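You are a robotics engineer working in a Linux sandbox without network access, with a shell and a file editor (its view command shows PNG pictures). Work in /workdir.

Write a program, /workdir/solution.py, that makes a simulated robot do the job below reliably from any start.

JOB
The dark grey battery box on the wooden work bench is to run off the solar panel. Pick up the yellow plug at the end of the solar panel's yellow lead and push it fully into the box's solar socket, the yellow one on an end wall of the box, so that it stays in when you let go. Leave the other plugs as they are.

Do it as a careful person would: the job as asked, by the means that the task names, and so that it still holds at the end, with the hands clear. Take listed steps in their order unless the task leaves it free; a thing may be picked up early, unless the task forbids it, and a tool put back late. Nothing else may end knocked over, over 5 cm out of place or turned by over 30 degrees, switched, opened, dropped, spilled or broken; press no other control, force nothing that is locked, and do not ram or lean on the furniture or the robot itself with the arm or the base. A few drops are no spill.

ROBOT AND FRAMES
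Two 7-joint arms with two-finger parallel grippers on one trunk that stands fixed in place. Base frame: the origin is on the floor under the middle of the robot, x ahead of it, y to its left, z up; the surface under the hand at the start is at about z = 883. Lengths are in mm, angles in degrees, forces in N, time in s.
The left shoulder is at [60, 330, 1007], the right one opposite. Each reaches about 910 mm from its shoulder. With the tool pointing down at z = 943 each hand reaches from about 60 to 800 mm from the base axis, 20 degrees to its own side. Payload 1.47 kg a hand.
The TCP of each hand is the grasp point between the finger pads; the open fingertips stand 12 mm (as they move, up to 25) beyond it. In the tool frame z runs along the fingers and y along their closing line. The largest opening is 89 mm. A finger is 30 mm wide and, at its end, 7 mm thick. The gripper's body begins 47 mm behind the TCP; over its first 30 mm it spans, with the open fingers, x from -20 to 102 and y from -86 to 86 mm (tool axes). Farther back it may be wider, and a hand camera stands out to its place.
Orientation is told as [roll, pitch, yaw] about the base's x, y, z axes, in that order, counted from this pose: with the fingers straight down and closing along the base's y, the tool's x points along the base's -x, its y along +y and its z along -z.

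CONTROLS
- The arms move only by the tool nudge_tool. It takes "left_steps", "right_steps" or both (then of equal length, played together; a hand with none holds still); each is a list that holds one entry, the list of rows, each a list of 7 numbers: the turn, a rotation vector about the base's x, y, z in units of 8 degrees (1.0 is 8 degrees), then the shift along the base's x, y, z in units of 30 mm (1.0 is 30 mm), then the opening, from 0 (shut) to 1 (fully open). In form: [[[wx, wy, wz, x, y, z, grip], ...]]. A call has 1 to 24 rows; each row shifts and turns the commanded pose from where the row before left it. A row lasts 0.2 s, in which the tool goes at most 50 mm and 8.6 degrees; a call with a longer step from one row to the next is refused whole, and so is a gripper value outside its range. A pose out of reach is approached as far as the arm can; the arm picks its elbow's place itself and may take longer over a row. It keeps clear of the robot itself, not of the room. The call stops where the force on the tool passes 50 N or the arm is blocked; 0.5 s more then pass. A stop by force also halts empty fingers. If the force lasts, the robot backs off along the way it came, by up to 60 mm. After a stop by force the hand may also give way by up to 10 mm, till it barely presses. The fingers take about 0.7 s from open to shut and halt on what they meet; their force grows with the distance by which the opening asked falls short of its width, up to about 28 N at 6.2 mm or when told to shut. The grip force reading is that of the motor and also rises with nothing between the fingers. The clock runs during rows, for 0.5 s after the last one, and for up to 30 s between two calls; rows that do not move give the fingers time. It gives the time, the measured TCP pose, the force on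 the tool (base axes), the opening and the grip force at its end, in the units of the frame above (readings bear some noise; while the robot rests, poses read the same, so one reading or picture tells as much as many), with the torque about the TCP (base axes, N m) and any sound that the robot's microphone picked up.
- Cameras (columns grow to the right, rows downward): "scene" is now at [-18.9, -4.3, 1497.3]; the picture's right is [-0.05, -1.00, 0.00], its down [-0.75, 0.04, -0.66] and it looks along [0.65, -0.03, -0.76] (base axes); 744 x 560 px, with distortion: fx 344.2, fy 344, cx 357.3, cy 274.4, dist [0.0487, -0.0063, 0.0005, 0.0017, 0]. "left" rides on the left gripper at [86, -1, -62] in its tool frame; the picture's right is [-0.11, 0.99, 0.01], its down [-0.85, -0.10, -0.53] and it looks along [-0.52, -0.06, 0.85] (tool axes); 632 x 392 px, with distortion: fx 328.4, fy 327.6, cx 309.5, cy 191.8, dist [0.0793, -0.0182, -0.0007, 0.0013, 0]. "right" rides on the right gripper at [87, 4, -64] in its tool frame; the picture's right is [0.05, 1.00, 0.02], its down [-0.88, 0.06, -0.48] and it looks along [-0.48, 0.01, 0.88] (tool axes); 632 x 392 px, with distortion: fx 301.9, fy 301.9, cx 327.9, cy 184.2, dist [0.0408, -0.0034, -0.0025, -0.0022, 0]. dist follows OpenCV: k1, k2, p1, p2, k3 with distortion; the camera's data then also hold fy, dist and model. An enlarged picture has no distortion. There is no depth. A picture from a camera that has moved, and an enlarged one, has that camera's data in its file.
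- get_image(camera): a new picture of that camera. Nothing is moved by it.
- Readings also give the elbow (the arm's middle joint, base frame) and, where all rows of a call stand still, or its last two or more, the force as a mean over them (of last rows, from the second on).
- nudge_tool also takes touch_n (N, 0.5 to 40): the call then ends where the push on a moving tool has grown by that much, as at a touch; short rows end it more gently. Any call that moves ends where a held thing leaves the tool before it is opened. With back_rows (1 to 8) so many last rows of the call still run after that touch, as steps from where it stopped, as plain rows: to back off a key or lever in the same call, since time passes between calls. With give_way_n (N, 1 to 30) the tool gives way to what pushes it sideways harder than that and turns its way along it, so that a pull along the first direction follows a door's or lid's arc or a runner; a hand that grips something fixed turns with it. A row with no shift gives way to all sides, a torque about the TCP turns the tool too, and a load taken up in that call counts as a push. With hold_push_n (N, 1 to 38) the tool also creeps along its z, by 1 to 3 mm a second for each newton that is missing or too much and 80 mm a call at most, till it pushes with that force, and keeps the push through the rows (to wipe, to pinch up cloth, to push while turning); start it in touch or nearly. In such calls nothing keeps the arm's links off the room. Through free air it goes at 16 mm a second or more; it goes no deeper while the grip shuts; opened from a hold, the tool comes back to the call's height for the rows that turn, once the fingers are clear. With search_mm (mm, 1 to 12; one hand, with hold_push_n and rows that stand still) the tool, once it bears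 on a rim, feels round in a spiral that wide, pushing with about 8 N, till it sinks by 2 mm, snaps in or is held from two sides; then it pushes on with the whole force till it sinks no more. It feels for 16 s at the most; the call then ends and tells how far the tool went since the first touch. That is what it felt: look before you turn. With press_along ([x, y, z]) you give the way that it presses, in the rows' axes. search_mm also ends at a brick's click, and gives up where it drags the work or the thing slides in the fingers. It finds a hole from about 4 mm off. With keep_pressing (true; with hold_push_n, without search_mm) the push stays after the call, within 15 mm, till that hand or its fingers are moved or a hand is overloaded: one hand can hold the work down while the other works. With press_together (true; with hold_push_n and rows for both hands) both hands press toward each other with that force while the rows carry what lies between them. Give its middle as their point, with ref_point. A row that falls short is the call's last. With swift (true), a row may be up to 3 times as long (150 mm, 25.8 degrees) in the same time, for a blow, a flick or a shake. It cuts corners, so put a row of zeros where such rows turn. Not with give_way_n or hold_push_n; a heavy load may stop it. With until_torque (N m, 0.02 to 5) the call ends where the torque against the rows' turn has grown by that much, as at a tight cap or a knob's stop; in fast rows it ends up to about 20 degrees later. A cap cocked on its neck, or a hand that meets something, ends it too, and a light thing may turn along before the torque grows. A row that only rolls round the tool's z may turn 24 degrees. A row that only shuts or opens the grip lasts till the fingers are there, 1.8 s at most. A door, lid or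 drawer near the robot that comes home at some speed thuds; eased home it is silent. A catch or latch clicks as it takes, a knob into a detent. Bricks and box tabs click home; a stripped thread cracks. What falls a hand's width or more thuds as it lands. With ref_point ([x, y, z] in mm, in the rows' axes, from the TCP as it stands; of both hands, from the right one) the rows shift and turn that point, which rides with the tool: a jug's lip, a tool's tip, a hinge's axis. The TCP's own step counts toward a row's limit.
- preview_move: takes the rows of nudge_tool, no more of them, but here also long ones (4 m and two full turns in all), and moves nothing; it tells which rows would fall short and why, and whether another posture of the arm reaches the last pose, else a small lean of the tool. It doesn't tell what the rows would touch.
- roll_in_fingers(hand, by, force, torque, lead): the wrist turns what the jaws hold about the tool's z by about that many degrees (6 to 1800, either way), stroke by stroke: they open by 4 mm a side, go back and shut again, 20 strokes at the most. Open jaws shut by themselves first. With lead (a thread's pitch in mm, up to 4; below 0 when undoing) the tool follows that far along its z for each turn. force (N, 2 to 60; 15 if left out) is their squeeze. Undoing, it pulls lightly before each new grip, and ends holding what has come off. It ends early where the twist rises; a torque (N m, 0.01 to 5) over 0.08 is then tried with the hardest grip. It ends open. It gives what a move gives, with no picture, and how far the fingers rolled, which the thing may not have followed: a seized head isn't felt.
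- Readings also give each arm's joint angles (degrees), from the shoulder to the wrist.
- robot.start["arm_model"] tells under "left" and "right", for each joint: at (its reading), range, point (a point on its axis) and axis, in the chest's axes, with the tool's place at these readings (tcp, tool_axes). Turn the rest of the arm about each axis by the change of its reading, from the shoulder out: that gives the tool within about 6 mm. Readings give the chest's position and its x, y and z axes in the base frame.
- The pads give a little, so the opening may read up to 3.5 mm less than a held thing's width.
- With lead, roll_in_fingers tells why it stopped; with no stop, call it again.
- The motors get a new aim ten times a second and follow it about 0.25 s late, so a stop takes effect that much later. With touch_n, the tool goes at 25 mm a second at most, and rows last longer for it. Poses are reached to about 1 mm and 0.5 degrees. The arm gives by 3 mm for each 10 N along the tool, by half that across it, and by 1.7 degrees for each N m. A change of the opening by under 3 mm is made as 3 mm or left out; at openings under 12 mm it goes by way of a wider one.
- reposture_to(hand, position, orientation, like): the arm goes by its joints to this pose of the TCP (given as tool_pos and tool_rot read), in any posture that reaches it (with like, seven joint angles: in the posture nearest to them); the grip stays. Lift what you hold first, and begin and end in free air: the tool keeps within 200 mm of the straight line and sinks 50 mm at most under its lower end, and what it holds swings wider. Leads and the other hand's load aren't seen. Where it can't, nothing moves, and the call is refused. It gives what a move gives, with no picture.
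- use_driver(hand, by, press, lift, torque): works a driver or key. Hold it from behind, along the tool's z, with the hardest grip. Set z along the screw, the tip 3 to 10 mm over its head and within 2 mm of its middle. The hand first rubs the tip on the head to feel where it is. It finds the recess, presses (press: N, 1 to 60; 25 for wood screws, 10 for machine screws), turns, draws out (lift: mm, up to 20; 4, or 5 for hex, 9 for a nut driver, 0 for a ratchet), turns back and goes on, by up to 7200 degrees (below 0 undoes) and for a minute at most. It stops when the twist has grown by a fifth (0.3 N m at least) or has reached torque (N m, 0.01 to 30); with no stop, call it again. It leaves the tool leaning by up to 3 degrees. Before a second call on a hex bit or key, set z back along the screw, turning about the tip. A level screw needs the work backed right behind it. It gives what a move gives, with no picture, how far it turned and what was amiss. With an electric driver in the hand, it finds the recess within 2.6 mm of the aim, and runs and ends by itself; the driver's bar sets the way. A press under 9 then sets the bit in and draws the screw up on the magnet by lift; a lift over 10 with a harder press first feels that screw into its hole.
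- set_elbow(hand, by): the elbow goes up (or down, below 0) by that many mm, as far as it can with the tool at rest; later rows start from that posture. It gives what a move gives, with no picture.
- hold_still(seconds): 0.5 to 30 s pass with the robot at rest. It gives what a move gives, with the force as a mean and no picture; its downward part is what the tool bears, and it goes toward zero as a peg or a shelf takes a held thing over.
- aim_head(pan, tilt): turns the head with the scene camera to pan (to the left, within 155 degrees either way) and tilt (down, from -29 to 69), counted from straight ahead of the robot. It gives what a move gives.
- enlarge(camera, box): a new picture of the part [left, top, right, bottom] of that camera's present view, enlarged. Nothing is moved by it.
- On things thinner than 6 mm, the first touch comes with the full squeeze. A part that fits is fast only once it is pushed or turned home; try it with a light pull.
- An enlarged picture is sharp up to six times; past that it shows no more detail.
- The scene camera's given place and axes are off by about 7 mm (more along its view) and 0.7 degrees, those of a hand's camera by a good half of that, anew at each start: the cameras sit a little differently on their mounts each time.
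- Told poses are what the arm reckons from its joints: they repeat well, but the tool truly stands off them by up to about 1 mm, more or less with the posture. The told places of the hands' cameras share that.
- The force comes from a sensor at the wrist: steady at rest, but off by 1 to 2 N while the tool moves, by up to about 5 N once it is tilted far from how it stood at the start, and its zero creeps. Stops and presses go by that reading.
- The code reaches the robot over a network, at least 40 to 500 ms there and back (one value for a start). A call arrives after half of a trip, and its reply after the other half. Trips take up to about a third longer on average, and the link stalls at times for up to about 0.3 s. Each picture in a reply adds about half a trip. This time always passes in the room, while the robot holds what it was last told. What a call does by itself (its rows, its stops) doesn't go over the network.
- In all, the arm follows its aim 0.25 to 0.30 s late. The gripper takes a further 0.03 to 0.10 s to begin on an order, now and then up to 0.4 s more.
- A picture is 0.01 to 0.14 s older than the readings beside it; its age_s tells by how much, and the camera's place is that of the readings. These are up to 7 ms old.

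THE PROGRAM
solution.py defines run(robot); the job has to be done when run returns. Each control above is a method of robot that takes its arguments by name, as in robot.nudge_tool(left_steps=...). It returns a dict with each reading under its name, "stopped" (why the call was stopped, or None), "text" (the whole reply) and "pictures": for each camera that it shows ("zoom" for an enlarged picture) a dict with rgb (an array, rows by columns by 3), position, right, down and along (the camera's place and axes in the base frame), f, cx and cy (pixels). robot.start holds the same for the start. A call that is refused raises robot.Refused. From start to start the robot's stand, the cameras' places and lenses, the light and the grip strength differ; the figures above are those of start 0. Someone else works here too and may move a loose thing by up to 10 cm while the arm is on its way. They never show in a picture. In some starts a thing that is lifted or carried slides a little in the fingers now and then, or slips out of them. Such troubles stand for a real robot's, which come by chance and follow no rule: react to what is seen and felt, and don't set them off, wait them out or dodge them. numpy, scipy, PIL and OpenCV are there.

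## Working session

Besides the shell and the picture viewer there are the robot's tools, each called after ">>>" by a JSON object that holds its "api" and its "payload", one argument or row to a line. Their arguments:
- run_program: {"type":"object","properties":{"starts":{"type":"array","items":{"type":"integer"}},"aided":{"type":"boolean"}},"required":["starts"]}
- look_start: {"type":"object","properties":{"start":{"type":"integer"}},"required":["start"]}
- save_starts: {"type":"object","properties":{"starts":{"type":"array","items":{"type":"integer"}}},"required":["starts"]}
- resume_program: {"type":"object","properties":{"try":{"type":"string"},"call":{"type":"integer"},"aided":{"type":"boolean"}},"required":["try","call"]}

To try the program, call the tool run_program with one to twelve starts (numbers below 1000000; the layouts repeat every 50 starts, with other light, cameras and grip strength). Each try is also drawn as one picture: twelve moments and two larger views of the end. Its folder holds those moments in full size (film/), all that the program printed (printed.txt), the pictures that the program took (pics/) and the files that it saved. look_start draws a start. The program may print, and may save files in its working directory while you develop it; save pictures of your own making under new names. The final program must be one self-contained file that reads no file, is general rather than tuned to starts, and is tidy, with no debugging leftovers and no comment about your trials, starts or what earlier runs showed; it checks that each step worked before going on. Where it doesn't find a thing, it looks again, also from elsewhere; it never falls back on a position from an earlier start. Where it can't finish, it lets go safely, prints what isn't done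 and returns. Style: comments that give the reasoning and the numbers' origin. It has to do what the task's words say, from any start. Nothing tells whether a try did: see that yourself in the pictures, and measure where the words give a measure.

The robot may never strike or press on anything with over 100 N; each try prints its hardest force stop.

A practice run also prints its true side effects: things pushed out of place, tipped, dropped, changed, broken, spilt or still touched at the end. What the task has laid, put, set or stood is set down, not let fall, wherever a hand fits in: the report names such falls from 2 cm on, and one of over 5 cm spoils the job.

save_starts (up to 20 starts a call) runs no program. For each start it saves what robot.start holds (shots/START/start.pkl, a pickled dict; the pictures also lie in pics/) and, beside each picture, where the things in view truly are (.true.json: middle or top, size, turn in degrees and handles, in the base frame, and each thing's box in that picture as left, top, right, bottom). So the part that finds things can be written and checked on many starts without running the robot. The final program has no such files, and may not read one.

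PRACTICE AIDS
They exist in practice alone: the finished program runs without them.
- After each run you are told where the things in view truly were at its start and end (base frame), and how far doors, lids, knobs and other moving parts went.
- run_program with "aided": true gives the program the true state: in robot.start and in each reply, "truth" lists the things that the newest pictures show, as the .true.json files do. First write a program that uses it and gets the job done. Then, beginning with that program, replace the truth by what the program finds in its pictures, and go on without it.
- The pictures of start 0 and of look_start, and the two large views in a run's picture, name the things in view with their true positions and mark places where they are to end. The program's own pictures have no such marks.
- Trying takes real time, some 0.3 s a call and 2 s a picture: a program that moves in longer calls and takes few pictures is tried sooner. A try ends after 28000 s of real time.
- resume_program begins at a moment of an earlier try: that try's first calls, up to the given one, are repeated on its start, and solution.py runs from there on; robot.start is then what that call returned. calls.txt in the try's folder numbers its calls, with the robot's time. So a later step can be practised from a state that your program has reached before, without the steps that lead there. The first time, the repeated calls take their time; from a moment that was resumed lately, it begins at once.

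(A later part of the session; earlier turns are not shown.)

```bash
        lying = self.plug_pose(np.zeros(3))[1]
        hand.travel(*self.plug_pose([-160, 130, 50], attitude(20, 35)))
        hand.trail.insert(2, hand.trail[1])
        hand.travel(*self.plug_pose([-110, 92, 50], turn(Z, 25) @ lying @ turn(Z, -40)))
        hand.travel(*self.plug_pose([-10, 42, 45]))
        if not hand.holding:
            raise Setback("the plug has slipped out")

    def sight_held_plug(self, behind, above):
        """Measure how the plug sits now, as it may slide and pivot between the pads.
        Each camera alone leaves this open, so one pose has to suit both."""
        pos, rot = self.left.pos, self.left.rot

        def scorer(tip, lean):
            front, axis = pos + rot @ tip, rot @ turn(Y, lean) @ -X
            whole = round_outline(PLUG, axis, behind.eye - front)
            nose = round_outline(PLUG, axis, above.eye - front, step=0.4)
            nose = nose[nose[:, 0] @ axis > -BARREL - 3.5]      # the pad hides the rest
            collar = grid([-BARREL - 1, -BARREL - 2], span(4.5, 1.5)) @ [axis, np.cross(Z, axis)]

            def score(shifts, sigma, pivot=0):
                places = front + np.atleast_2d(shifts) @ rot.T
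                twist = turn(rot[:, 1], pivot).T
                return (behind.match(whole @ twist, places, sigma) + above.match(nose @ twist, places, sigma)
                        + (sigma == COARSE) * 0.5 * above.yellow_share(places[:, None] + collar))
            return score

        shifts = grid(span(8, 0.5), [0], span(8, 0.5))
        found = []
        for lean in self.lean + span(15, 2.5):
            scores = scorer(self.tip, lean)(shifts, COARSE)
            found.append((scores.max(), self.tip + shifts[scores.argmax()], lean))
        quality, tip, lean = max(found, key=lambda entry: entry[0])
        for sigma in (COARSE, FINE):
            score = scorer(tip, lean)
            quality, x = climb(lambda x: score(0.25 * x[:3], sigma, x[3])[0], 4)
            tip, lean = tip + 0.25 * x[:3], lean + x[3]
        # Leaning less, the hand would meet the wall; more, the wrist straightens.
        if quality < 0.8 or not -2 < lean < 18 or tip[2] > FINGERTIP + 6:
            raise Setback("the plug has slid too far in the fingers")
        self.tip, self.lean = tip, lean

    def take_aim(self):
        """Measure hole and plug in the same pictures, so that what errors the cameras
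        still have drop out. From 12 mm off the ring shows between the fingers."""
        hand = self.left
        hand.move(*self.plug_pose([0, 12, 0]), step=12)
        if not hand.holding:
            raise Setback("the plug has slipped out")
        behind = hand.look(hand.pos + hand.rot @ [-12, 0, 22], 48)
        above = self.right.look(self.socket + 10 * self.out, 46)
        ring_score, ring, _ = fit_round(behind, RING, self.socket, self.out, 7, 8)
        score, face, out = fit_round(above, SOCKET, self.socket, self.out, 8, 8, span(3, 1.5))
        if ring_score < 0.8 or score < 0.6:
            raise Setback("the socket does not show clearly beside the plug")
        self.take_socket(ring, out)
        self.right.camera_error += (ring - face) @ self.right.rot
        above.eye += ring - face
        self.sight_held_plug(behind, above)

    def enter(self):
        """Set the barrel into the hole's mouth, which guides it from 1.3 mm off and
        lets it in 2.5 mm deep. Sliding round on the face would roll the plug out of
        the fingers, so a miss is drawn back and aimed anew, a little to one side."""
        hand = self.left
        hand.trail.append((hand.pos, hand.rot))
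        for x, z in ((0, 0), (0, 0), (-1.2, 0), (0, 1.2), (0, -1.2), (1.2, 0)):
            self.take_aim()
            hand.trail.append((hand.pos, hand.rot))
            hand.settle(*self.plug_pose([x, 2, z]), within=0.4)
            hand.nudge(rows=3)
            unloaded = hand.read("mean force")
            hand.feel(self.box @ [-1, -9, 0], 5)
            aside, gap, high = self.tip_offset()
            if gap < -1.4 and np.hypot(aside, high) < 2.5:
                return unloaded
            hand.retrace(keep=len(hand.trail) - 1)
        raise Setback("the barrel does not find the hole")

    def load(self, unloaded):
        return (self.left.read("contact_force") - unloaded) @ self.box

    def push(self, unloaded):
        """Push in short steps until the plug snaps home. The loaded arm gives way
        along the wall by a third of each step, which would jam the barrel; so each
        step takes that back, gives way to side force and steers back into line."""
        hand = self.left
        start = self.tip_offset()
        for _ in range(30):
            force, offset = self.load(unloaded), self.tip_offset()
            snapped = "snap" in str(self.link.readings.get("heard"))
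            if snapped or force[1] > MAX_PUSH or offset[1] < -BARREL - 4:
                break
            step = 0.25 * force - 0.4 * (offset - start / 2) - 0.7 * X
            step[1] = -2
            if hand.nudge(self.box @ step):
                break
        for _ in range(5):                      # ease off, so that nothing springs
            force = self.load(unloaded)
            if abs(force).max() < 2.5:
                break
            hand.nudge(self.box @ [0.25 * force[0] + 0.2 * force[1], 0.6 * force[1], 0.25 * force[2]])
        self.in_socket = snapped or self.tip_offset()[1] < -4.5
        if not self.in_socket:
            raise Setback("the barrel sticks in the hole's mouth")

    def let_go(self):
        """Open, and draw the fingers off the plug along their own length."""
        hand = self.left
        hand.grip(NARROW + 2)
        hand.move(hand.pos - 42 * hand.rot[:, 2] + 3 * self.out, step=10)

    def gap_left(self):
        """How much of the barrel still shows, seen from above with the hand off."""
        view = self.right.look(self.socket + 12 * self.out, 50)
        score, face, out = fit_round(view, SOCKET[2:], self.socket, self.out, 10, 6, span(6, 2))
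        gaps = np.arange(-1, BARREL, 0.1)
        body = round_outline(PLUG[2:], -out, view.eye - face + BARREL * out)
        shifts = grid(span(0.6, 0.15), gaps - BARREL) @ [np.cross(out, Z), out]
        scores = view.match(body, face + shifts, FINE).reshape(-1, len(gaps)).max(0)
        if score < 0.5 or view.yellow_share(face + np.outer(range(10, 30, 2), out))[0] < 0.5:
            self.in_socket = False
            raise Setback("the plug is not seen in the socket")
        self.take_socket(np.append(face[:2], self.socket[2]), out)
        return gaps[scores.argmax()]

    def push_home(self, unloaded):
        """Push, let go and look. If the plug slid back in the fingers before it was
        home, take it anew where it stands and push on."""
        hand = self.left
        for _ in range(3):
            self.push(unloaded)
            self.let_go()
            hand.trail[-1] = (hand.pos + 25 * self.out, hand.rot)
            gap = self.gap_left()
            if gap < 0.8:
                return True
            self.tip[0] = -PAD_HALF_WIDTH - PROUD - BARREL
            hand.settle(*self.plug_pose([0, gap - BARREL, 0]))
            hand.grip(0)
        self.let_go()
        return False

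    def withdraw(self):
        """Leave the plug: the left hand goes back along the wall and up, as the way
        it came is now taken by the lead."""
        hand = self.left
        hand.move(hand.pos + self.box @ [-40, 10, 25], step=15)
        hand.move(hand.pos + self.box @ [-50, 50, 55], turn(Z, 20) @ hand.rot)
        self.lift_off_box()

    def attempt(self):
        """One go at the whole job. Tells whether the plug is fully home."""
        if not self.ready:
            self.get_ready()
        self.get_clear()
        if self.box is None:
            self.find_socket()
        self.pick_up()
        self.hold_box()
        self.carry()
        home = self.push_home(self.enter())
        self.withdraw()
        home = home and self.gap_left() < 0.8
        self.right.trail.pop()
        self.right.retrace(keep=1)
        return home


def run(robot):
    job = Job(robot)
    for _ in range(10):
        try:
            home = job.attempt()
        except Setback as setback:
            print(f"Setback: {setback}.")
            if job.in_socket:
                break
        else:
            print("Done: the yellow plug is home in the solar socket." if home else
                  "Not done: the yellow plug is in the solar socket, but not fully.")
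            return
    try:
        job.get_clear()
    except Setback as setback:
        print(f"The hands could not be taken back: {setback}.")
    print("Not done: the yellow plug is not home in the solar socket.")
E
cat > t4.py <<'E'
import main as M, time
from main import *
from data import *
it=[]
for e in load('01[127]*','survey'):
    if e['run'] in('017/1','017/2','017/4'): continue
    t0=time.time();v=View(e['pic'],0);t=e['T']['battery box solar socket'];S=np.array(t['centre'])
    bl=socket_blobs(v,951);err=S-v.at_height(v.project(bl[0]),S[2]);v=View(e['pic'],err)
    b=BenchMap(v,S[2]-68);tip,ax=b.find_plug(v.at_height(v.project(S+6*Y),b.z));p=e['T']['solar panel plug']
    L=list(b.lead(tip,ax))
    print(e['run'],[np.round(x-S) for x in bl],np.round(err),np.round(tip-22.5*ax-p['centre']),round(heading(ax)-p['yaw']-90),''.join('.x'[not b.pads_fit(q,a)] for w,q,a in L),'%.1f'%(time.time()-t0))
    im=(np.dstack([b.clutter,b.yellow,0*b.yellow])*200).astype(np.uint8)
    for w,q,a in L: cv2.circle(im,tuple(int(c) for c in (q[:2]-b.CORNER)[::-1]),1,(0,0,255),-1)
    it.append((im[::-1,::-1].copy(),e['run']))
mont(it,4,w=480,h=480)
for e in load('01[27]*','sock_wide sock_top_far'):
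    v=View(e['pic'],0);S=np.array(e['T']['battery box solar socket']['centre']);print([np.round(x-S) for x in socket_blobs(v,S[2])],end=' ')
E
python t4.py
```

```text
Traceback (most recent call last):
  File "/workdir/t4.py", line 8, in <module>
    bl=socket_blobs(v,951);err=S-v.at_height(v.project(bl[0]),S[2]);v=View(e['pic'],err)
                                                       ~~^^^
IndexError: list index out of range
```

View /workdir/pics/a.png

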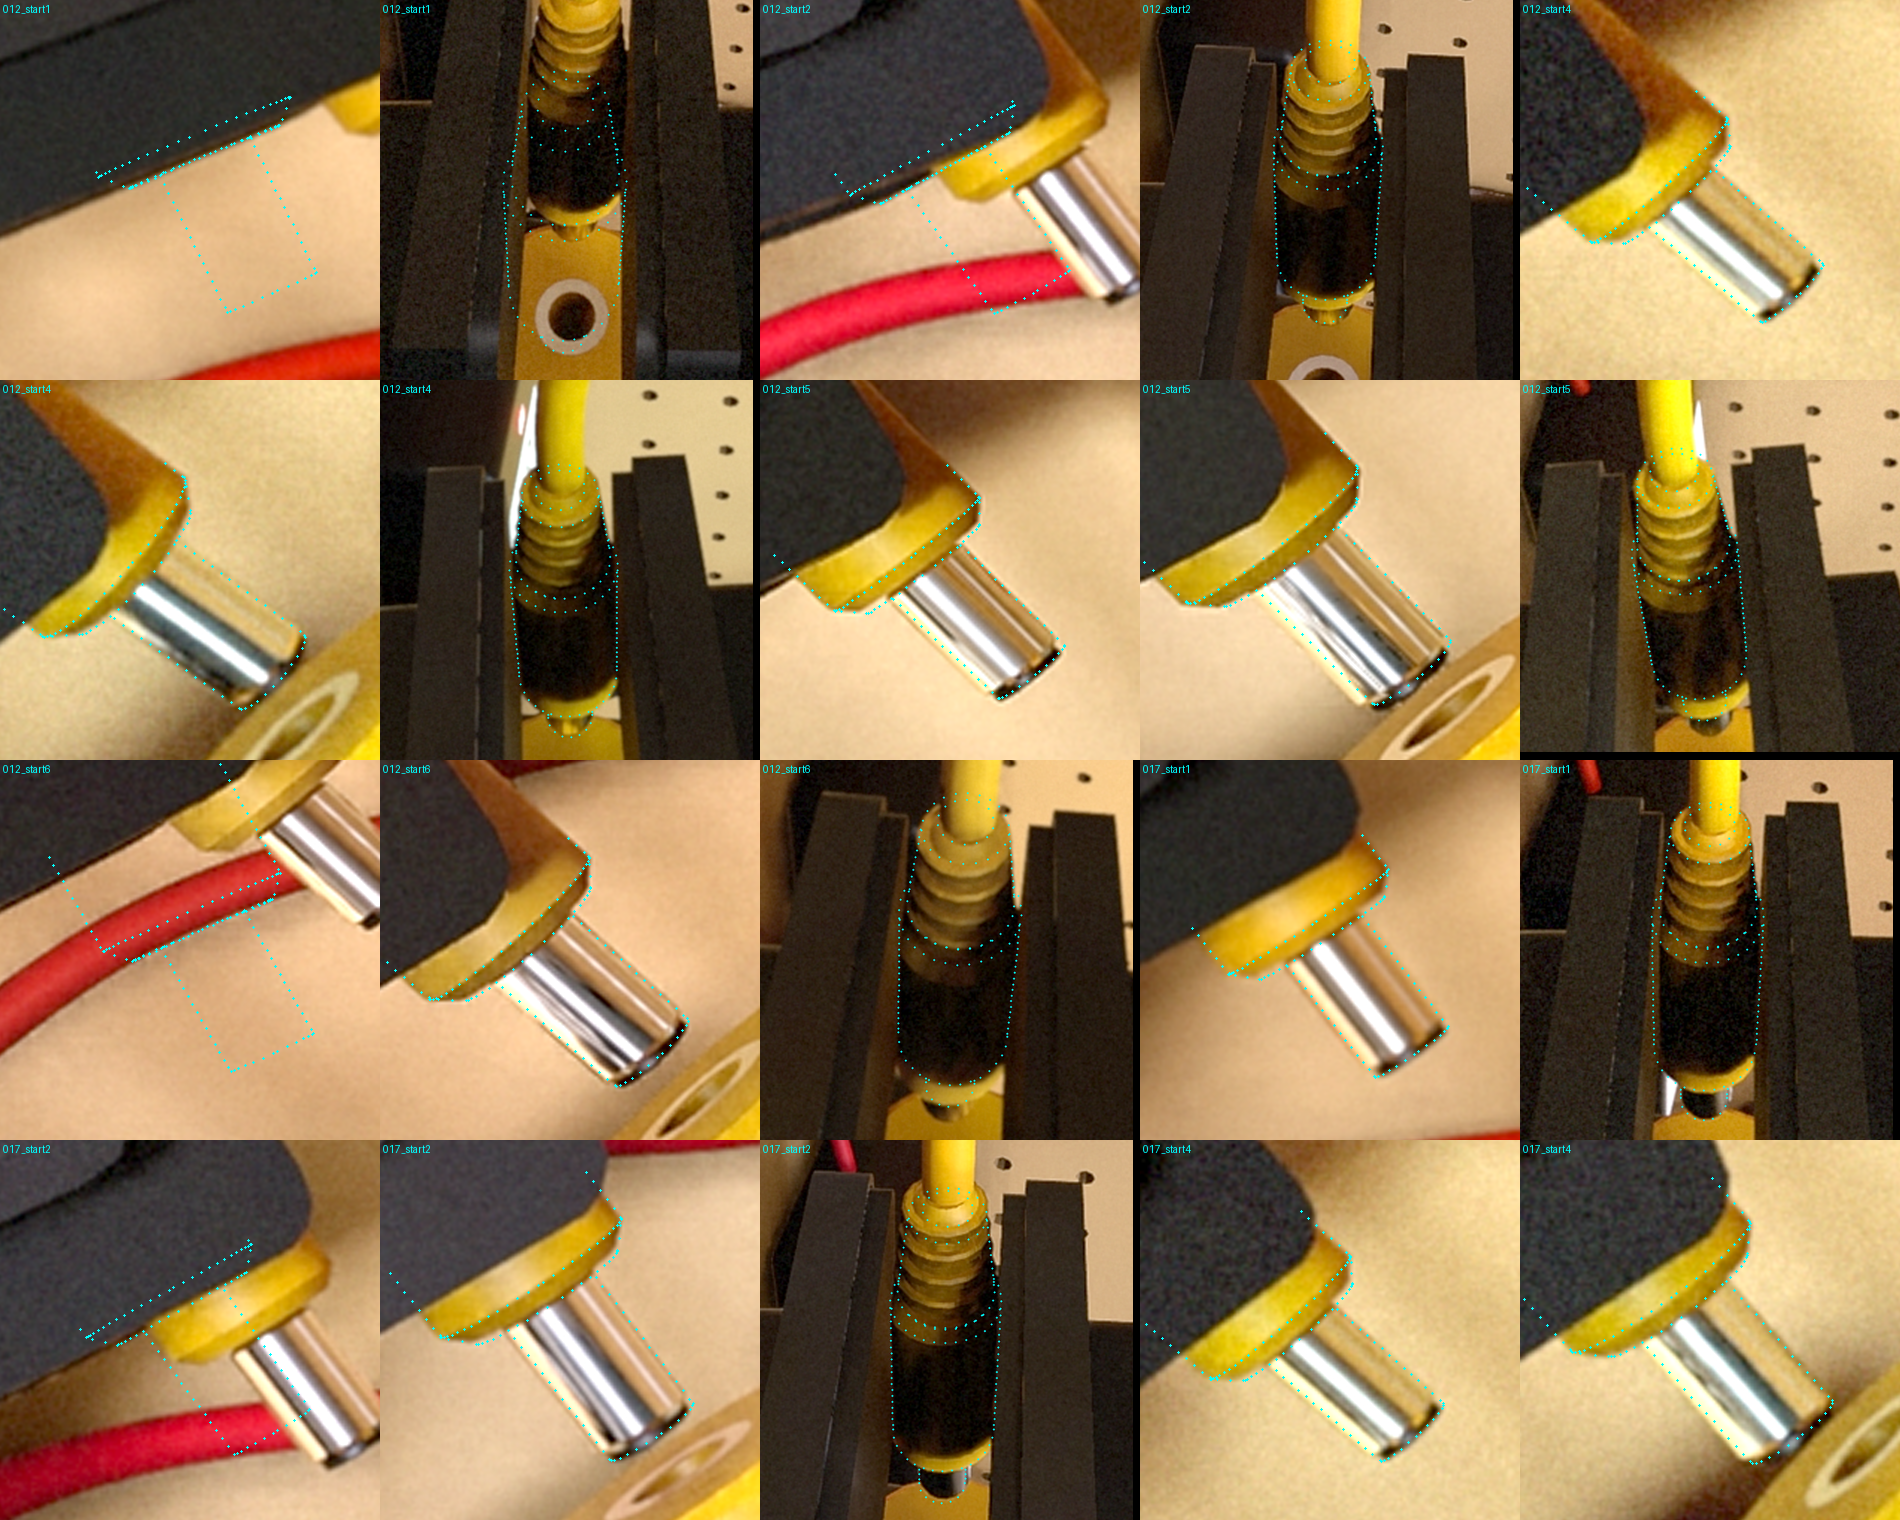

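```bash
cd /workdir && wc -l main.py && cat main.py
```

```text
958 main.py
"""Plug the solar panel's yellow lead into the battery box's yellow socket.

The left hand takes the plug off the bench from above, lies over on its side
and pushes the plug in. The box slides more easily than the plug goes home, so
the right hand holds it down meanwhile. That also puts the right camera above
the socket, while the left one looks along the plug from behind.

Things are found by their colour, and then measured by laying the outline of
their shape on the edges in an enlarged picture. Units: mm, degrees, N.
"""
import cv2
import numpy as np
from scipy import ndimage, optimize
from scipy.spatial.transform import Rotation

X, Y, Z = np.eye(3)

# Round parts as (distance behind the front, radius), measured in close pictures.
PLUG = [(0, 2.55), (9, 2.55), (9, 4.25), (10.3, 5.4), (31, 5.4), (31.6, 4.3),
        (32.3, 4.7), (42.6, 3.6), (43.4, 2.3)]
SOCKET = [(0, 2.85), (0, 4.52), (0, 11.45), (1.1, 12.4), (9.15, 12.4),
          (9.15, 14.3), (12, 14.3)]
RING = SOCKET[:2]               # the metal ring round the socket's hole
BARREL, PLUG_LENGTH, PLUG_RADIUS = 9.0, 44.0, 5.5

# The box, measured from the middle of the socket's face: x along the end wall,
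# away from the robot; y out of the socket; z up.
SOCKET_HEIGHT = 68.0            # above the bench
BOX_FOOTPRINT = np.array([[-105, -280], [30, 0]])
LID_SPOT = np.array([5, -30, 100.0])    # flat place between lid's end and handle

# From the robot's description. The bench's height only aims the first look.
ROUGH_BENCH = 883.0
LEFT_SHOULDER = np.array([60, 330, 1007.0])
FULL_OPENING = 89.0
PAD_HALF_WIDTH, FINGERTIP = 15.0, 25.0
REACH = 655.0                   # level, from the shoulder, fingers down at HOVER

NARROW = 19.0                   # opening with 4 mm to spare each side of the plug
HOVER = 70.0                    # over the grasp: clears the leads and the panel
LEAN = 5.0                      # of the plug in the hand; keeps the hand off the wall
PROUD = 5.0                     # of the plug's body; keeps the pads off the socket
HOLD_FORCE = 34.0               # on the lid, close to the 38 N the arm can keep up
MAX_PUSH = 38.0                 # push fits take up to about 35 N

COARSE, FINE = 2.5, 1.2         # blur (px) for searching and for measuring edges


class Setback(Exception):
    """A step did not work out, so the job has to be taken up afresh."""


# ---------------------------------------------------------------- geometry

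def unit(v):
    return v / np.linalg.norm(v, axis=-1, keepdims=True)


def turn(axis, degrees):
    return Rotation.from_rotvec(np.radians(degrees) * axis).as_matrix()


def heading(v):
    return np.degrees(np.arctan2(v[1], v[0]))


def level(degrees):
    """The level unit vector with this heading."""
    return turn(Z, degrees) @ X


def attitude(yaw, lean=0.0):
    """Tool axes with the fingers down, leaning forward toward the yaw."""
    return turn(Z, yaw) @ turn(Y, -lean) @ np.diag([-1.0, 1, -1])


def grid(*axes):
    return np.stack(np.meshgrid(*axes, indexing="ij"), -1).reshape(-1, len(axes))


def span(half, step):
    count = np.ceil(half / step)
    return np.arange(-count, count + 1) * step


def climb(score, count):
    """Nearest peak of a score over variables that are scaled to unit steps."""
    simplex = np.vstack([np.zeros(count), np.eye(count)])
    best = optimize.minimize(lambda x: -score(x), simplex[0], method="Nelder-Mead",
                             options=dict(initial_simplex=simplex, xatol=0.03, fatol=1e-3))
    return -best.fun, best.x


# ------------------------------------------------------------------ seeing

def blur(image, sigma):
    return cv2.GaussianBlur(image, (0, 0), sigma)


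def sample(image, uv):
    uv = uv.astype(np.float32)
    return cv2.remap(image, uv[..., 0], uv[..., 1], cv2.INTER_LINEAR)


class View:
    """An enlarged picture, which has no distortion, with its camera."""

    def __init__(self, picture, correction):
        self.rgb = picture["rgb"].astype(np.float32)
        self.eye = np.array(picture["position"], float) + correction
        self.axes = np.array([picture[k] for k in ("right", "down", "along")], float)
        self.f = picture["f"]
        self.centre = np.array([picture["cx"], picture["cy"]])
        # In light or shade, yellow plastic gives 0.55 to 0.8 here, wood 0.2 to
        # 0.4 and the other leads about 0. The 6 calms the grain in dark places.
        r, g, b = cv2.split(blur(self.rgb, 1))
        self.yellow = (np.minimum(r, g) - b) / (np.maximum(r, g) + 6)
        self.edges = {sigma: self._edges(sigma) for sigma in (COARSE, FINE)}

    def _edges(self, sigma):
        """Edge direction as cosine and sine of twice its angle, so that light to
        dark equals dark to light. Strength counts against the neighbourhood:
        a crisp edge stands out however faint it is, a soft shadow doesn't."""
        gy, gx = np.gradient(blur(np.sqrt(self.rgb + 4), sigma), axis=(0, 1))
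        xx, yy, xy = (gx * gx).sum(2), (gy * gy).sum(2), (gx * gy).sum(2)
        energy = xx + yy + 1e-9
        scale = np.sqrt(energy * (blur(energy, 4 * sigma) + 4 * np.median(energy)))
        return (xx - yy) / scale, 2 * xy / scale

    def project(self, points):
        seen = (points - self.eye) @ self.axes.T
        return self.centre + self.f * seen[..., :2] / np.maximum(seen[..., 2:], 1)

    def at_height(self, uv, z):
        ray = np.append((uv - self.centre) / self.f, 1) @ self.axes
        return self.eye + ray * (z - self.eye[2]) / ray[2]

    def yellow_share(self, points):
        """0 for wood to 1 for yellow plastic, as a mean over each row of points."""
        seen = sample(self.yellow, self.project(points).reshape(-1, points.shape[-2], 2))
        return np.clip((seen - 0.35) / 0.2, 0, 1).mean(1)

    def match(self, outline, shifts, sigma):
        """How well an outline lies on edges after each shift: about 0 by chance,
        about 1 where it all fits. An outline is an array of short strokes."""
        shifts = np.atleast_2d(shifts)
        ends = self.project(outline + shifts.mean(0))
        du, dv = (ends[:, 1] - ends[:, 0]).T
        length = np.hypot(du, dv) + 1e-9
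        uv = self.project(outline[:, 0] + shifts[:, None])
        cos, sin = (sample(field, uv) for field in self.edges[sigma])
        return (cos @ ((dv * dv - du * du) / length) - sin @ (2 * du * dv / length)) / length.sum()


def strokes(points, directions):
    return np.stack([points, points + 0.1 * unit(directions)], 1)


def line(a, b, count):
    a, b = np.array(a, float), np.array(b, float)
    return strokes(np.linspace(a, b, count), b - a)


def round_outline(profile, axis, eye, step=0.7):
    """Visible rims and flanks of a round part whose front is at the origin and
    faces along the axis."""
    profile = np.array(profile)
    ahead = eye @ axis
    aside = eye - ahead * axis
    off_axis = np.linalg.norm(aside)
    parts = []
    for back, radius in profile:
        angle = np.linspace(0, 2 * np.pi, int(2 * np.pi * radius / step), endpoint=False)
        radial = np.c_[np.cos(angle), np.sin(angle), 0 * angle]
        parts.append(strokes(radius * radial - back * Z, np.cross(Z, radial)))
    for (b0, r0), (b1, r1) in zip(profile, profile[1:]):
        if b1 - b0 < 1.2:
            continue
        # A cone's flanks are the two lines where the sight grazes it.
        cos = (r0 - (r1 - r0) / (b1 - b0) * (ahead + b0)) / off_axis
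        if abs(cos) < 1:
            for side in (1, -1):
                radial = cos * X + side * np.sqrt(1 - cos * cos) * Y
                parts.append(line(r0 * radial - b0 * Z, r1 * radial - b1 * Z,
                                  int((b1 - b0) / step) + 2)[1:-1])
    outline = np.vstack(parts)
    points = outline[:, :1]
    sight = points + unit([off_axis, 0, ahead] - points) * np.arange(0.5, 30, 0.5)[:, None]
    solid = np.interp(-sight[..., 2], *profile.T, left=0, right=0)
    hidden = (np.hypot(sight[..., 0], sight[..., 1]) < solid - 0.05).any(1)
    return outline[~hidden] @ np.array([unit(aside), np.cross(axis, unit(aside)), axis])


def finger_outline(opening):
    """Both fingers as their own camera sees them, in tool axes: tip, back,
    knuckle's top, knuckle's back and pad's edge (y from the pad's face)."""
    sides = [((14, 2.5, 24), (14, 6.3, 24)), ((15, 6.8, 21), (15, 6.8, 11)),
             ((6, 8.3, 15), (6, 12.4, 15)), ((8.8, 13.2, 10), (8.8, 13.2, -5)),
             ((10, 0, 24), (-12, 0, 24))]
    finger = np.vstack([line(a, b, 14) for a, b in sides]) + opening / 2 * Y
    return np.vstack([finger, finger * [1, -1, 1]])


def fit(view, outline_at, guess, across, along, yaws=(0,)):
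    """Find a shape within so many mm of a guess, across and along the sight; its
    size in the picture tells the distance. outline_at(yaw, eye) draws it about
    the origin. Gives the score, the place and the yaw."""
    distance = np.linalg.norm(guess - view.eye)
    ray = unit(guess - view.eye)
    side = unit(np.cross(ray, view.axes[1]))
    basis = np.array([side, np.cross(ray, side), ray])
    steps = span(across, 2.2 * distance / view.f)
    plane = grid(steps, steps) @ basis[:2]
    found = []
    for yaw in yaws:
        outline = outline_at(yaw, view.eye - guess)[::2]
        for depth in span(along, 0.02 * distance):
            places = guess + depth * ray + plane
            scores = view.match(outline, places, COARSE)
            found.append((scores.max(), places[scores.argmax()], yaw))
    score, place, yaw = max(found, key=lambda entry: entry[0])
    scaled = basis * [[0.2], [0.2], [1.5]]
    free = len(yaws) > 1
    for sigma in (COARSE, FINE):
        outline = outline_at(yaw, view.eye - place)
        score, x = climb(lambda x: view.match(outline @ turn(Z, free * x[3]).T,
                                              place + x[:3] @ scaled, sigma)[0], 4)
        place, yaw = place + x[:3] @ scaled, yaw + free * x[3]
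    return score, place, yaw


def fit_round(view, profile, guess, axis, across, along, yaws=(0,)):
    """Fit a round part that lies level. Gives the score, its front and its axis."""
    score, front, yaw = fit(view, lambda a, eye: round_outline(profile, turn(Z, a) @ axis, eye),
                            guess, across, along, yaws)
    return score, front, turn(Z, yaw) @ axis


def socket_blobs(view, z):
    """Where yellow blobs of the socket's size lie against the dark box, if they
    are at height z; the likeliest first."""
    grey = view.rgb.mean(2)
    scale = view.f / np.linalg.norm(view.at_height(np.array(grey.shape[::-1]) / 2, z) - view.eye)
    limit = np.clip((np.median(view.yellow) + blur(view.yellow, 2).max()) / 2, 0.42, 0.55)
    # Opening by 6 mm takes the 4 mm lead away.
    disc = cv2.getStructuringElement(cv2.MORPH_ELLIPSE, (int(6 * scale) | 1,) * 2)
    mask = cv2.morphologyEx((view.yellow > limit).astype(np.uint8), cv2.MORPH_OPEN, disc)
    count, _, stats, middles = cv2.connectedComponentsWithStats(mask)
    dark = blur((view.yellow < 0.2) * (grey < np.percentile(grey, 70)) * np.float32(1), 15 * scale)
    strength = blur(view.yellow, 2 * scale)
    blobs = []
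    for label in range(1, count):
        u, v = middles[label].astype(int)
        # The socket shows 300 mm2 from the side, up to 800 mm2 from in front.
        if 70 < stats[label, cv2.CC_STAT_AREA] / scale ** 2 < 2500 and dark[v, u] > 0.15:
            blobs.append((strength[v, u] + min(dark[v, u], 0.35), view.at_height(middles[label], z)))
    return [place for _, place in sorted(blobs, key=lambda blob: -blob[0])]


class BenchMap:
    """A picture laid flat on the bench, at a pixel a mm, indexed [x, y]."""
    CORNER, SIZE = np.array([300, -350]), 700

    def __init__(self, view, bench):
        self.z = bench + PLUG_RADIUS
        ticks = np.arange(self.SIZE)
        points = grid(ticks + self.CORNER[0], ticks + self.CORNER[1], [self.z])
        colour = sample(view.yellow, view.project(points).reshape(self.SIZE, self.SIZE, 2))
        wood = cv2.medianBlur((255 * colour.clip(0, 1)).astype(np.uint8), 41) / np.float32(255)
        usual = np.median(wood[wood > 0.08])
        self.yellow = np.clip((colour - np.maximum(wood, usual) - 0.05) / 0.2, 0, 1)
        self.clutter = ((colour < 0.6 * wood) | (wood < 0.08)).astype(np.float32)

    def read(self, layer, points):
        index = np.moveaxis(points[..., :2] - self.CORNER, -1, 0)
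        return ndimage.map_coordinates(layer, index, order=1)

    def find_plug(self, socket_seen_at):
        """Tip and axis of the thick yellow end of the lead, or None."""
        offsets = grid(span(36, 1), span(36, 1), [0])
        scores = []
        yaws = np.arange(0, 360, 7.5)
        for yaw in yaws:
            ahead, aside = offsets @ level(yaw), abs(offsets @ level(yaw + 90))
            # From the body's middle: it is all yellow, so is the thinner end
            # behind it, and there is no yellow beside it or before it.
            body = (abs(ahead) < 10) & (aside < 4.8)
            tail = (ahead < -11) & (ahead > -32) & (aside < 2.2)
            beside = (abs(ahead) < 11) & (aside > 7.5) & (aside < 11)
            before = (ahead > 12) & (ahead < 21) & (aside < 6)
            kernel = (body / body.sum() + 0.4 * tail / tail.sum()
                      - 0.6 * beside / beside.sum() - 0.6 * before / before.sum())
            scores.append(cv2.filter2D(self.yellow, -1, kernel.reshape(73, 73)))
        scores = np.array(scores)
        sx, sy = np.clip(socket_seen_at[:2] - self.CORNER, 20, self.SIZE).astype(int)
        scores[:, sx - 20:sx + 20, sy - 20:sy + 12] = 0
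        k, x, y = np.unravel_index(scores.argmax(), scores.shape)
        if scores[k, x, y] < 0.9:       # of 1.4; the bare lead's end gives 0.8
            return None
        axis = level(yaws[k])
        middle = np.append(self.CORNER + [x, y], self.z)
        tip = middle + 20 * axis
        ends = [tuple(int(c) for c in (p[:2] - self.CORNER)[::-1]) for p in (middle, tip)]
        cv2.line(self.clutter, *ends, 0, 12)    # its own barrel is no obstacle
        return tip, axis

    def lead(self, tip, axis):
        """Walk from the plug's body along its lead. Yields the length walked, the
        place and the direction toward the plug."""
        walked, place = 25, tip - 25 * axis
        while walked < 450:
            yield walked, place, axis
            if walked > PLUG_LENGTH:
                ways = np.array([turn(Z, bend) @ axis for bend in span(36, 6)])
                probes = place - ways[:, None] * np.arange(3, 16, 2)[:, None]
                support = self.read(blur(self.yellow, 1.2), probes).mean(1)
                if support.max() < 0.15:
                    return
                axis = ways[support.argmax()]
            walked, place = walked + 5, place - 5 * axis

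    def pads_fit(self, place, axis):
        """Whether both fingers come down on bare wood there. They stand 9.5 to
        16.5 mm from the middle; a lead under one would hold them too high."""
< truncated lines 327-653 >
... raise Setback("something lies under a finger")
        if abs(hand.read("opening") - 2 * PLUG_RADIUS) > 1.5:
            self.hemmed_in = True
            hand.grip(NARROW)
            raise Setback("the fingers did not close on the plug's body")
        self.tip = (tip - hand.pos) @ hand.rot * [1, 0, 1]      # the pads centre it
        self.lean = LEAN

    def free_spot(self, bench, middle, yaw):
        """The nearest place and yaw at which the plug could be picked up well."""
        room = ndimage.distance_transform_edt(bench.clutter < 0.5)
        spots = []
        for offset in grid(span(300, 15), span(300, 15), [0]):
            place = middle + offset
            if not self.open_ground(place, margin=40):
                continue
            for wrist in (45, 70, 95, 120):
                way = heading(place - LEFT_SHOULDER) + wrist
                swing = (way - yaw + 180) % 360 - 180
                patch = place + grid(span(28, 4), span(20, 4), [0]) @ turn(Z, way).T
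                # A mm less room round the patch weighs as much as 20 mm more way.
                cost = (np.linalg.norm(offset) + abs(swing) - 20 * min(bench.read(room, patch).min(), 15)
                        + 500 * bench.read(bench.yellow, patch).mean())
                spots.append((cost, place, swing))
        return min(spots, key=lambda spot: spot[0])[1:]

    def shift_plug(self, bench, tip, axis):
        """Lay the plug where it can be picked up, when it points the wrong way for
        the wrist, lies against another lead or is out of reach. It is taken by
        its body or else by the nearest free piece of its lead."""
        hand = self.left
        for walked, place, along in bench.lead(tip, axis):
            by_body = walked < 30 and not self.hemmed_in
            if (by_body or walked >= 65) and self.open_ground(place) and bench.pads_fit(place, along):
                break
        else:
            self.hemmed_in = False
            raise Setback("neither the plug nor its lead can be got at")
        spot, swing = self.free_spot(bench, place + (walked - 25) * along, heading(along))
        target = spot - (walked - 25) * turn(Z, swing) @ along
        while not self.open_ground(target):
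            target = target + 0.2 * (spot - target)
        # The pads work either way round: take the way that suits the wrist.
        yaw = min((heading(along), heading(along) + 180),
                  key=lambda yaw: abs(self.wrist_yaw(place, yaw) + swing / 2 - 130))
        down = self.bench + FINGERTIP
        self.hover(np.append(place[:2], down + HOVER), yaw, 0)
        if by_body:
            tip, true_axis = self.sight_plug(tip, axis, 14, span(12, 3))
            place, yaw = tip - walked * true_axis, yaw + heading(true_axis) - heading(axis)
        else:
            place = self.sight_lead(place, along)
        self.hemmed_in = False
        if not self.close_on(np.append(place[:2], down), attitude(yaw)) or not hand.holding:
            hand.grip(NARROW)
            raise Setback("the fingers did not get hold of the plug or its lead")
        # High enough for what trails behind to ride over the other leads.
        height = down + min(0.7 * walked, HOVER)
        hand.move(np.append(place[:2], height), step=15)
        hand.move(np.append(target[:2], height), attitude(yaw + swing), step=15)
        hand.trail.pop()
        self.set_down()
        hand.move(hand.pos, attitude(heading(target - LEFT_SHOULDER) + 120))
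        hand.retrace()

    def pick_up(self):
        for _ in range(5):
            bench, tip, axis = self.find_plug()
            place = self.grasp_pose(tip, axis)[0]
            if (not self.hemmed_in and self.open_ground(place) and bench.pads_fit(place, axis)
                    and 18 < self.wrist_yaw(place, heading(axis)) < 190):
                self.grasp_plug(tip, axis)
                return
            print("Laying the plug where it can be picked up.")
            self.shift_plug(bench, tip, axis)
        raise Setback("the plug does not come to lie free")

    # ---- holding the box

    def hold_box(self):
        """Press on the lid with a corner of the shut fingers. The hand is rolled so
        that its camera hangs over the socket and its body stays out of the way."""
        hand = self.right
        rot = attitude(10, 45) @ turn(Z, 130)
        corner = rot @ [-PAD_HALF_WIDTH, -7, FINGERTIP]
        hand.asked_opening = 0
        hand.travel(np.array([430, -300, 1200]), attitude(-70))
        hand.travel(self.socket + self.box @ LID_SPOT - corner + [-60, 0, 70], rot)
        found = self.sight_socket(hand, self.socket, self.out)
        if not found or np.linalg.norm(found[0] - self.socket) > 12:
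            self.box = None
            raise Setback("the box is no longer where it was seen")
        contact = self.socket + self.box @ LID_SPOT - corner
        hand.travel(contact + 15 * Z, rot)
        self.pressing = True
        if not hand.feel(-28 * Z, 4, step=3):
            raise Setback("the right hand does not feel the lid")
        # The loaded arm creeps forward; pressing a little backward evens that out.
        hand.nudge(rows=6, hold_push_n=HOLD_FORCE, press_along=[-0.1, 0, -1], keep_pressing=True)
        if hand.read("contact_force")[2] < 0.6 * HOLD_FORCE:
            raise Setback("the right hand does not bear on the lid")

    # ---- plugging in

    def plug_pose(self, offset, rot=None):
        """The left tool's pose that puts the plug's tip at an offset from the hole,
        in the box's axes. Unless told otherwise, the plug is in line with the hole
        and the hand lies over by 80 degrees, which keeps its wrist off the bench."""
        if rot is None:
            rot = self.box @ turn(Y, -80) @ attitude(-90, self.lean)
        return self.socket + self.box @ offset - rot @ self.tip, rot

    def tip_offset(self):
        return (self.left.pos + self.left.rot @ self.tip - self.socket) @ self.box

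    def carry(self):
        """First tip the hand forward, then roll it over, still turned a little to
        the left: so the wrist never straightens, where the arm would swing about."""
        hand = self.left
        hand.move(*hand.trail[-1], step=20)
        hand.trail.pop()
        lying = self.plug_pose(np.zeros(3))[1]
        hand.travel(*self.plug_pose([-160, 130, 50], attitude(20, 35)))
        hand.trail.insert(2, hand.trail[1])
        hand.travel(*self.plug_pose([-110, 92, 50], turn(Z, 25) @ lying @ turn(Z, -40)))
        hand.travel(*self.plug_pose([-10, 42, 45]))
        if not hand.holding:
            raise Setback("the plug has slipped out")

    def sight_held_plug(self, behind, above):
        """Measure how the plug sits now, as it may slide and pivot between the pads.
        Each camera alone leaves this open, so one pose has to suit both."""
        pos, rot = self.left.pos, self.left.rot

        def scorer(tip, lean):
            front, axis = pos + rot @ tip, rot @ turn(Y, lean) @ -X
            whole = round_outline(PLUG, axis, behind.eye - front)
            nose = round_outline(PLUG, axis, above.eye - front, step=0.4)
            nose = nose[nose[:, 0] @ axis > -BARREL - 3.5]      # the pad hides the rest
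            collar = grid([-BARREL - 1, -BARREL - 2], span(4.5, 1.5)) @ [axis, np.cross(Z, axis)]

            def score(shifts, sigma, pivot=0):
                places = front + np.atleast_2d(shifts) @ rot.T
                twist = turn(rot[:, 1], pivot).T
                return (behind.match(whole @ twist, places, sigma) + above.match(nose @ twist, places, sigma)
                        + (sigma == COARSE) * 0.5 * above.yellow_share(places[:, None] + collar))
            return score

        shifts = grid(span(8, 0.5), [0], span(8, 0.5))
        found = []
        for lean in self.lean + span(15, 2.5):
            scores = scorer(self.tip, lean)(shifts, COARSE)
            found.append((scores.max(), self.tip + shifts[scores.argmax()], lean))
        quality, tip, lean = max(found, key=lambda entry: entry[0])
        for sigma in (COARSE, FINE):
            score = scorer(tip, lean)
            quality, x = climb(lambda x: score(0.25 * x[:3], sigma, x[3])[0], 4)
            tip, lean = tip + 0.25 * x[:3], lean + x[3]
        # Leaning less, the hand would meet the wall; more, the wrist straightens.
        if quality < 0.8 or not -2 < lean < 18 or tip[2] > FINGERTIP + 6:
            raise Setback("the plug has slid too far in the fingers")
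        self.tip, self.lean = tip, lean

    def take_aim(self):
        """Measure hole and plug in the same pictures, so that what errors the cameras
        still have drop out. From 12 mm off the ring shows between the fingers."""
        hand = self.left
        hand.move(*self.plug_pose([0, 12, 0]), step=12)
        if not hand.holding:
            raise Setback("the plug has slipped out")
        behind = hand.look(hand.pos + hand.rot @ [-12, 0, 22], 48)
        above = self.right.look(self.socket + 10 * self.out, 46)
        ring_score, ring, _ = fit_round(behind, RING, self.socket, self.out, 7, 8)
        score, face, out = fit_round(above, SOCKET, self.socket, self.out, 8, 8, span(3, 1.5))
        if ring_score < 0.8 or score < 0.6:
            raise Setback("the socket does not show clearly beside the plug")
        self.take_socket(ring, out)
        self.right.camera_error += (ring - face) @ self.right.rot
        above.eye += ring - face
        self.sight_held_plug(behind, above)

    def enter(self):
        """Set the barrel into the hole's mouth, which guides it from 1.3 mm off and
        lets it in 2.5 mm deep. Sliding round on the face would roll the plug out of
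        the fingers, so a miss is drawn back and aimed anew, a little to one side."""
        hand = self.left
        hand.trail.append((hand.pos, hand.rot))
        for x, z in ((0, 0), (0, 0), (-1.2, 0), (0, 1.2), (0, -1.2), (1.2, 0)):
            self.take_aim()
            hand.trail.append((hand.pos, hand.rot))
            hand.settle(*self.plug_pose([x, 2, z]), within=0.4)
            hand.nudge(rows=3)
            unloaded = hand.read("mean force")
            hand.feel(self.box @ [-1, -9, 0], 5)
            aside, gap, high = self.tip_offset()
            if gap < -1.4 and np.hypot(aside, high) < 2.5:
                return unloaded
            hand.retrace(keep=len(hand.trail) - 1)
        raise Setback("the barrel does not find the hole")

    def load(self, unloaded):
        return (self.left.read("contact_force") - unloaded) @ self.box

    def push(self, unloaded):
        """Push in short steps until the plug snaps home. The loaded arm gives way
        along the wall by a third of each step, which would jam the barrel; so each
        step takes that back, gives way to side force and steers back into line."""
        hand = self.left
        start = self.tip_offset()
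        for _ in range(30):
            force, offset = self.load(unloaded), self.tip_offset()
            snapped = "snap" in str(self.link.readings.get("heard"))
            if snapped or force[1] > MAX_PUSH or offset[1] < -BARREL - 4:
                break
            step = 0.25 * force - 0.4 * (offset - start / 2) - 0.7 * X
            step[1] = -2
            if hand.nudge(self.box @ step):
                break
        for _ in range(5):                      # ease off, so that nothing springs
            force = self.load(unloaded)
            if abs(force).max() < 2.5:
                break
            hand.nudge(self.box @ [0.25 * force[0] + 0.2 * force[1], 0.6 * force[1], 0.25 * force[2]])
        self.in_socket = snapped or self.tip_offset()[1] < -4.5
        if not self.in_socket:
            raise Setback("the barrel sticks in the hole's mouth")

    def let_go(self):
        """Open, and draw the fingers off the plug along their own length."""
        hand = self.left
        hand.grip(NARROW + 2)
        hand.move(hand.pos - 42 * hand.rot[:, 2] + 3 * self.out, step=10)

    def gap_left(self):
        """How much of the barrel still shows, seen from above with the hand off."""
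        view = self.right.look(self.socket + 12 * self.out, 50)
        score, face, out = fit_round(view, SOCKET[2:], self.socket, self.out, 10, 6, span(6, 2))
        gaps = np.arange(-1, BARREL, 0.1)
        body = round_outline(PLUG[2:], -out, view.eye - face + BARREL * out)
        shifts = grid(span(0.6, 0.15), gaps - BARREL) @ [np.cross(out, Z), out]
        scores = view.match(body, face + shifts, FINE).reshape(-1, len(gaps)).max(0)
        if score < 0.5 or view.yellow_share(face + np.outer(range(10, 30, 2), out))[0] < 0.5:
            self.in_socket = False
            raise Setback("the plug is not seen in the socket")
        self.take_socket(np.append(face[:2], self.socket[2]), out)
        return gaps[scores.argmax()]

    def push_home(self, unloaded):
        """Push, let go and look. If the plug slid back in the fingers before it was
        home, take it anew where it stands and push on."""
        hand = self.left
        for _ in range(3):
            self.push(unloaded)
            self.let_go()
            hand.trail[-1] = (hand.pos + 25 * self.out, hand.rot)
            gap = self.gap_left()
            if gap < 0.8:
                return True
            self.tip[0] = -PAD_HALF_WIDTH - PROUD - BARREL
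            hand.settle(*self.plug_pose([0, gap - BARREL, 0]))
            hand.grip(0)
        self.let_go()
        return False

    def withdraw(self):
        """Leave the plug: the left hand goes back along the wall and up, as the way
        it came is now taken by the lead."""
        hand = self.left
        hand.move(hand.pos + self.box @ [-40, 10, 25], step=15)
        hand.move(hand.pos + self.box @ [-50, 50, 55], turn(Z, 20) @ hand.rot)
        self.lift_off_box()

    def attempt(self):
        """One go at the whole job. Tells whether the plug is fully home."""
        if not self.ready:
            self.get_ready()
        self.get_clear()
        if self.box is None:
            self.find_socket()
        self.pick_up()
        self.hold_box()
        self.carry()
        home = self.push_home(self.enter())
        self.withdraw()
        home = home and self.gap_left() < 0.8
        self.right.trail.pop()
        self.right.retrace(keep=1)
        return home


def run(robot):
    job = Job(robot)
    for _ in range(10):
        try:
            home = job.attempt()
        except Setback as setback:
            print(f"Setback: {setback}.")
            if job.in_socket:
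                break
        else:
            print("Done: the yellow plug is home in the solar socket." if home else
                  "Not done: the yellow plug is in the solar socket, but not fully.")
            return
    try:
        job.get_clear()
    except Setback as setback:
        print(f"The hands could not be taken back: {setback}.")
    print("Not done: the yellow plug is not home in the solar socket.")
```

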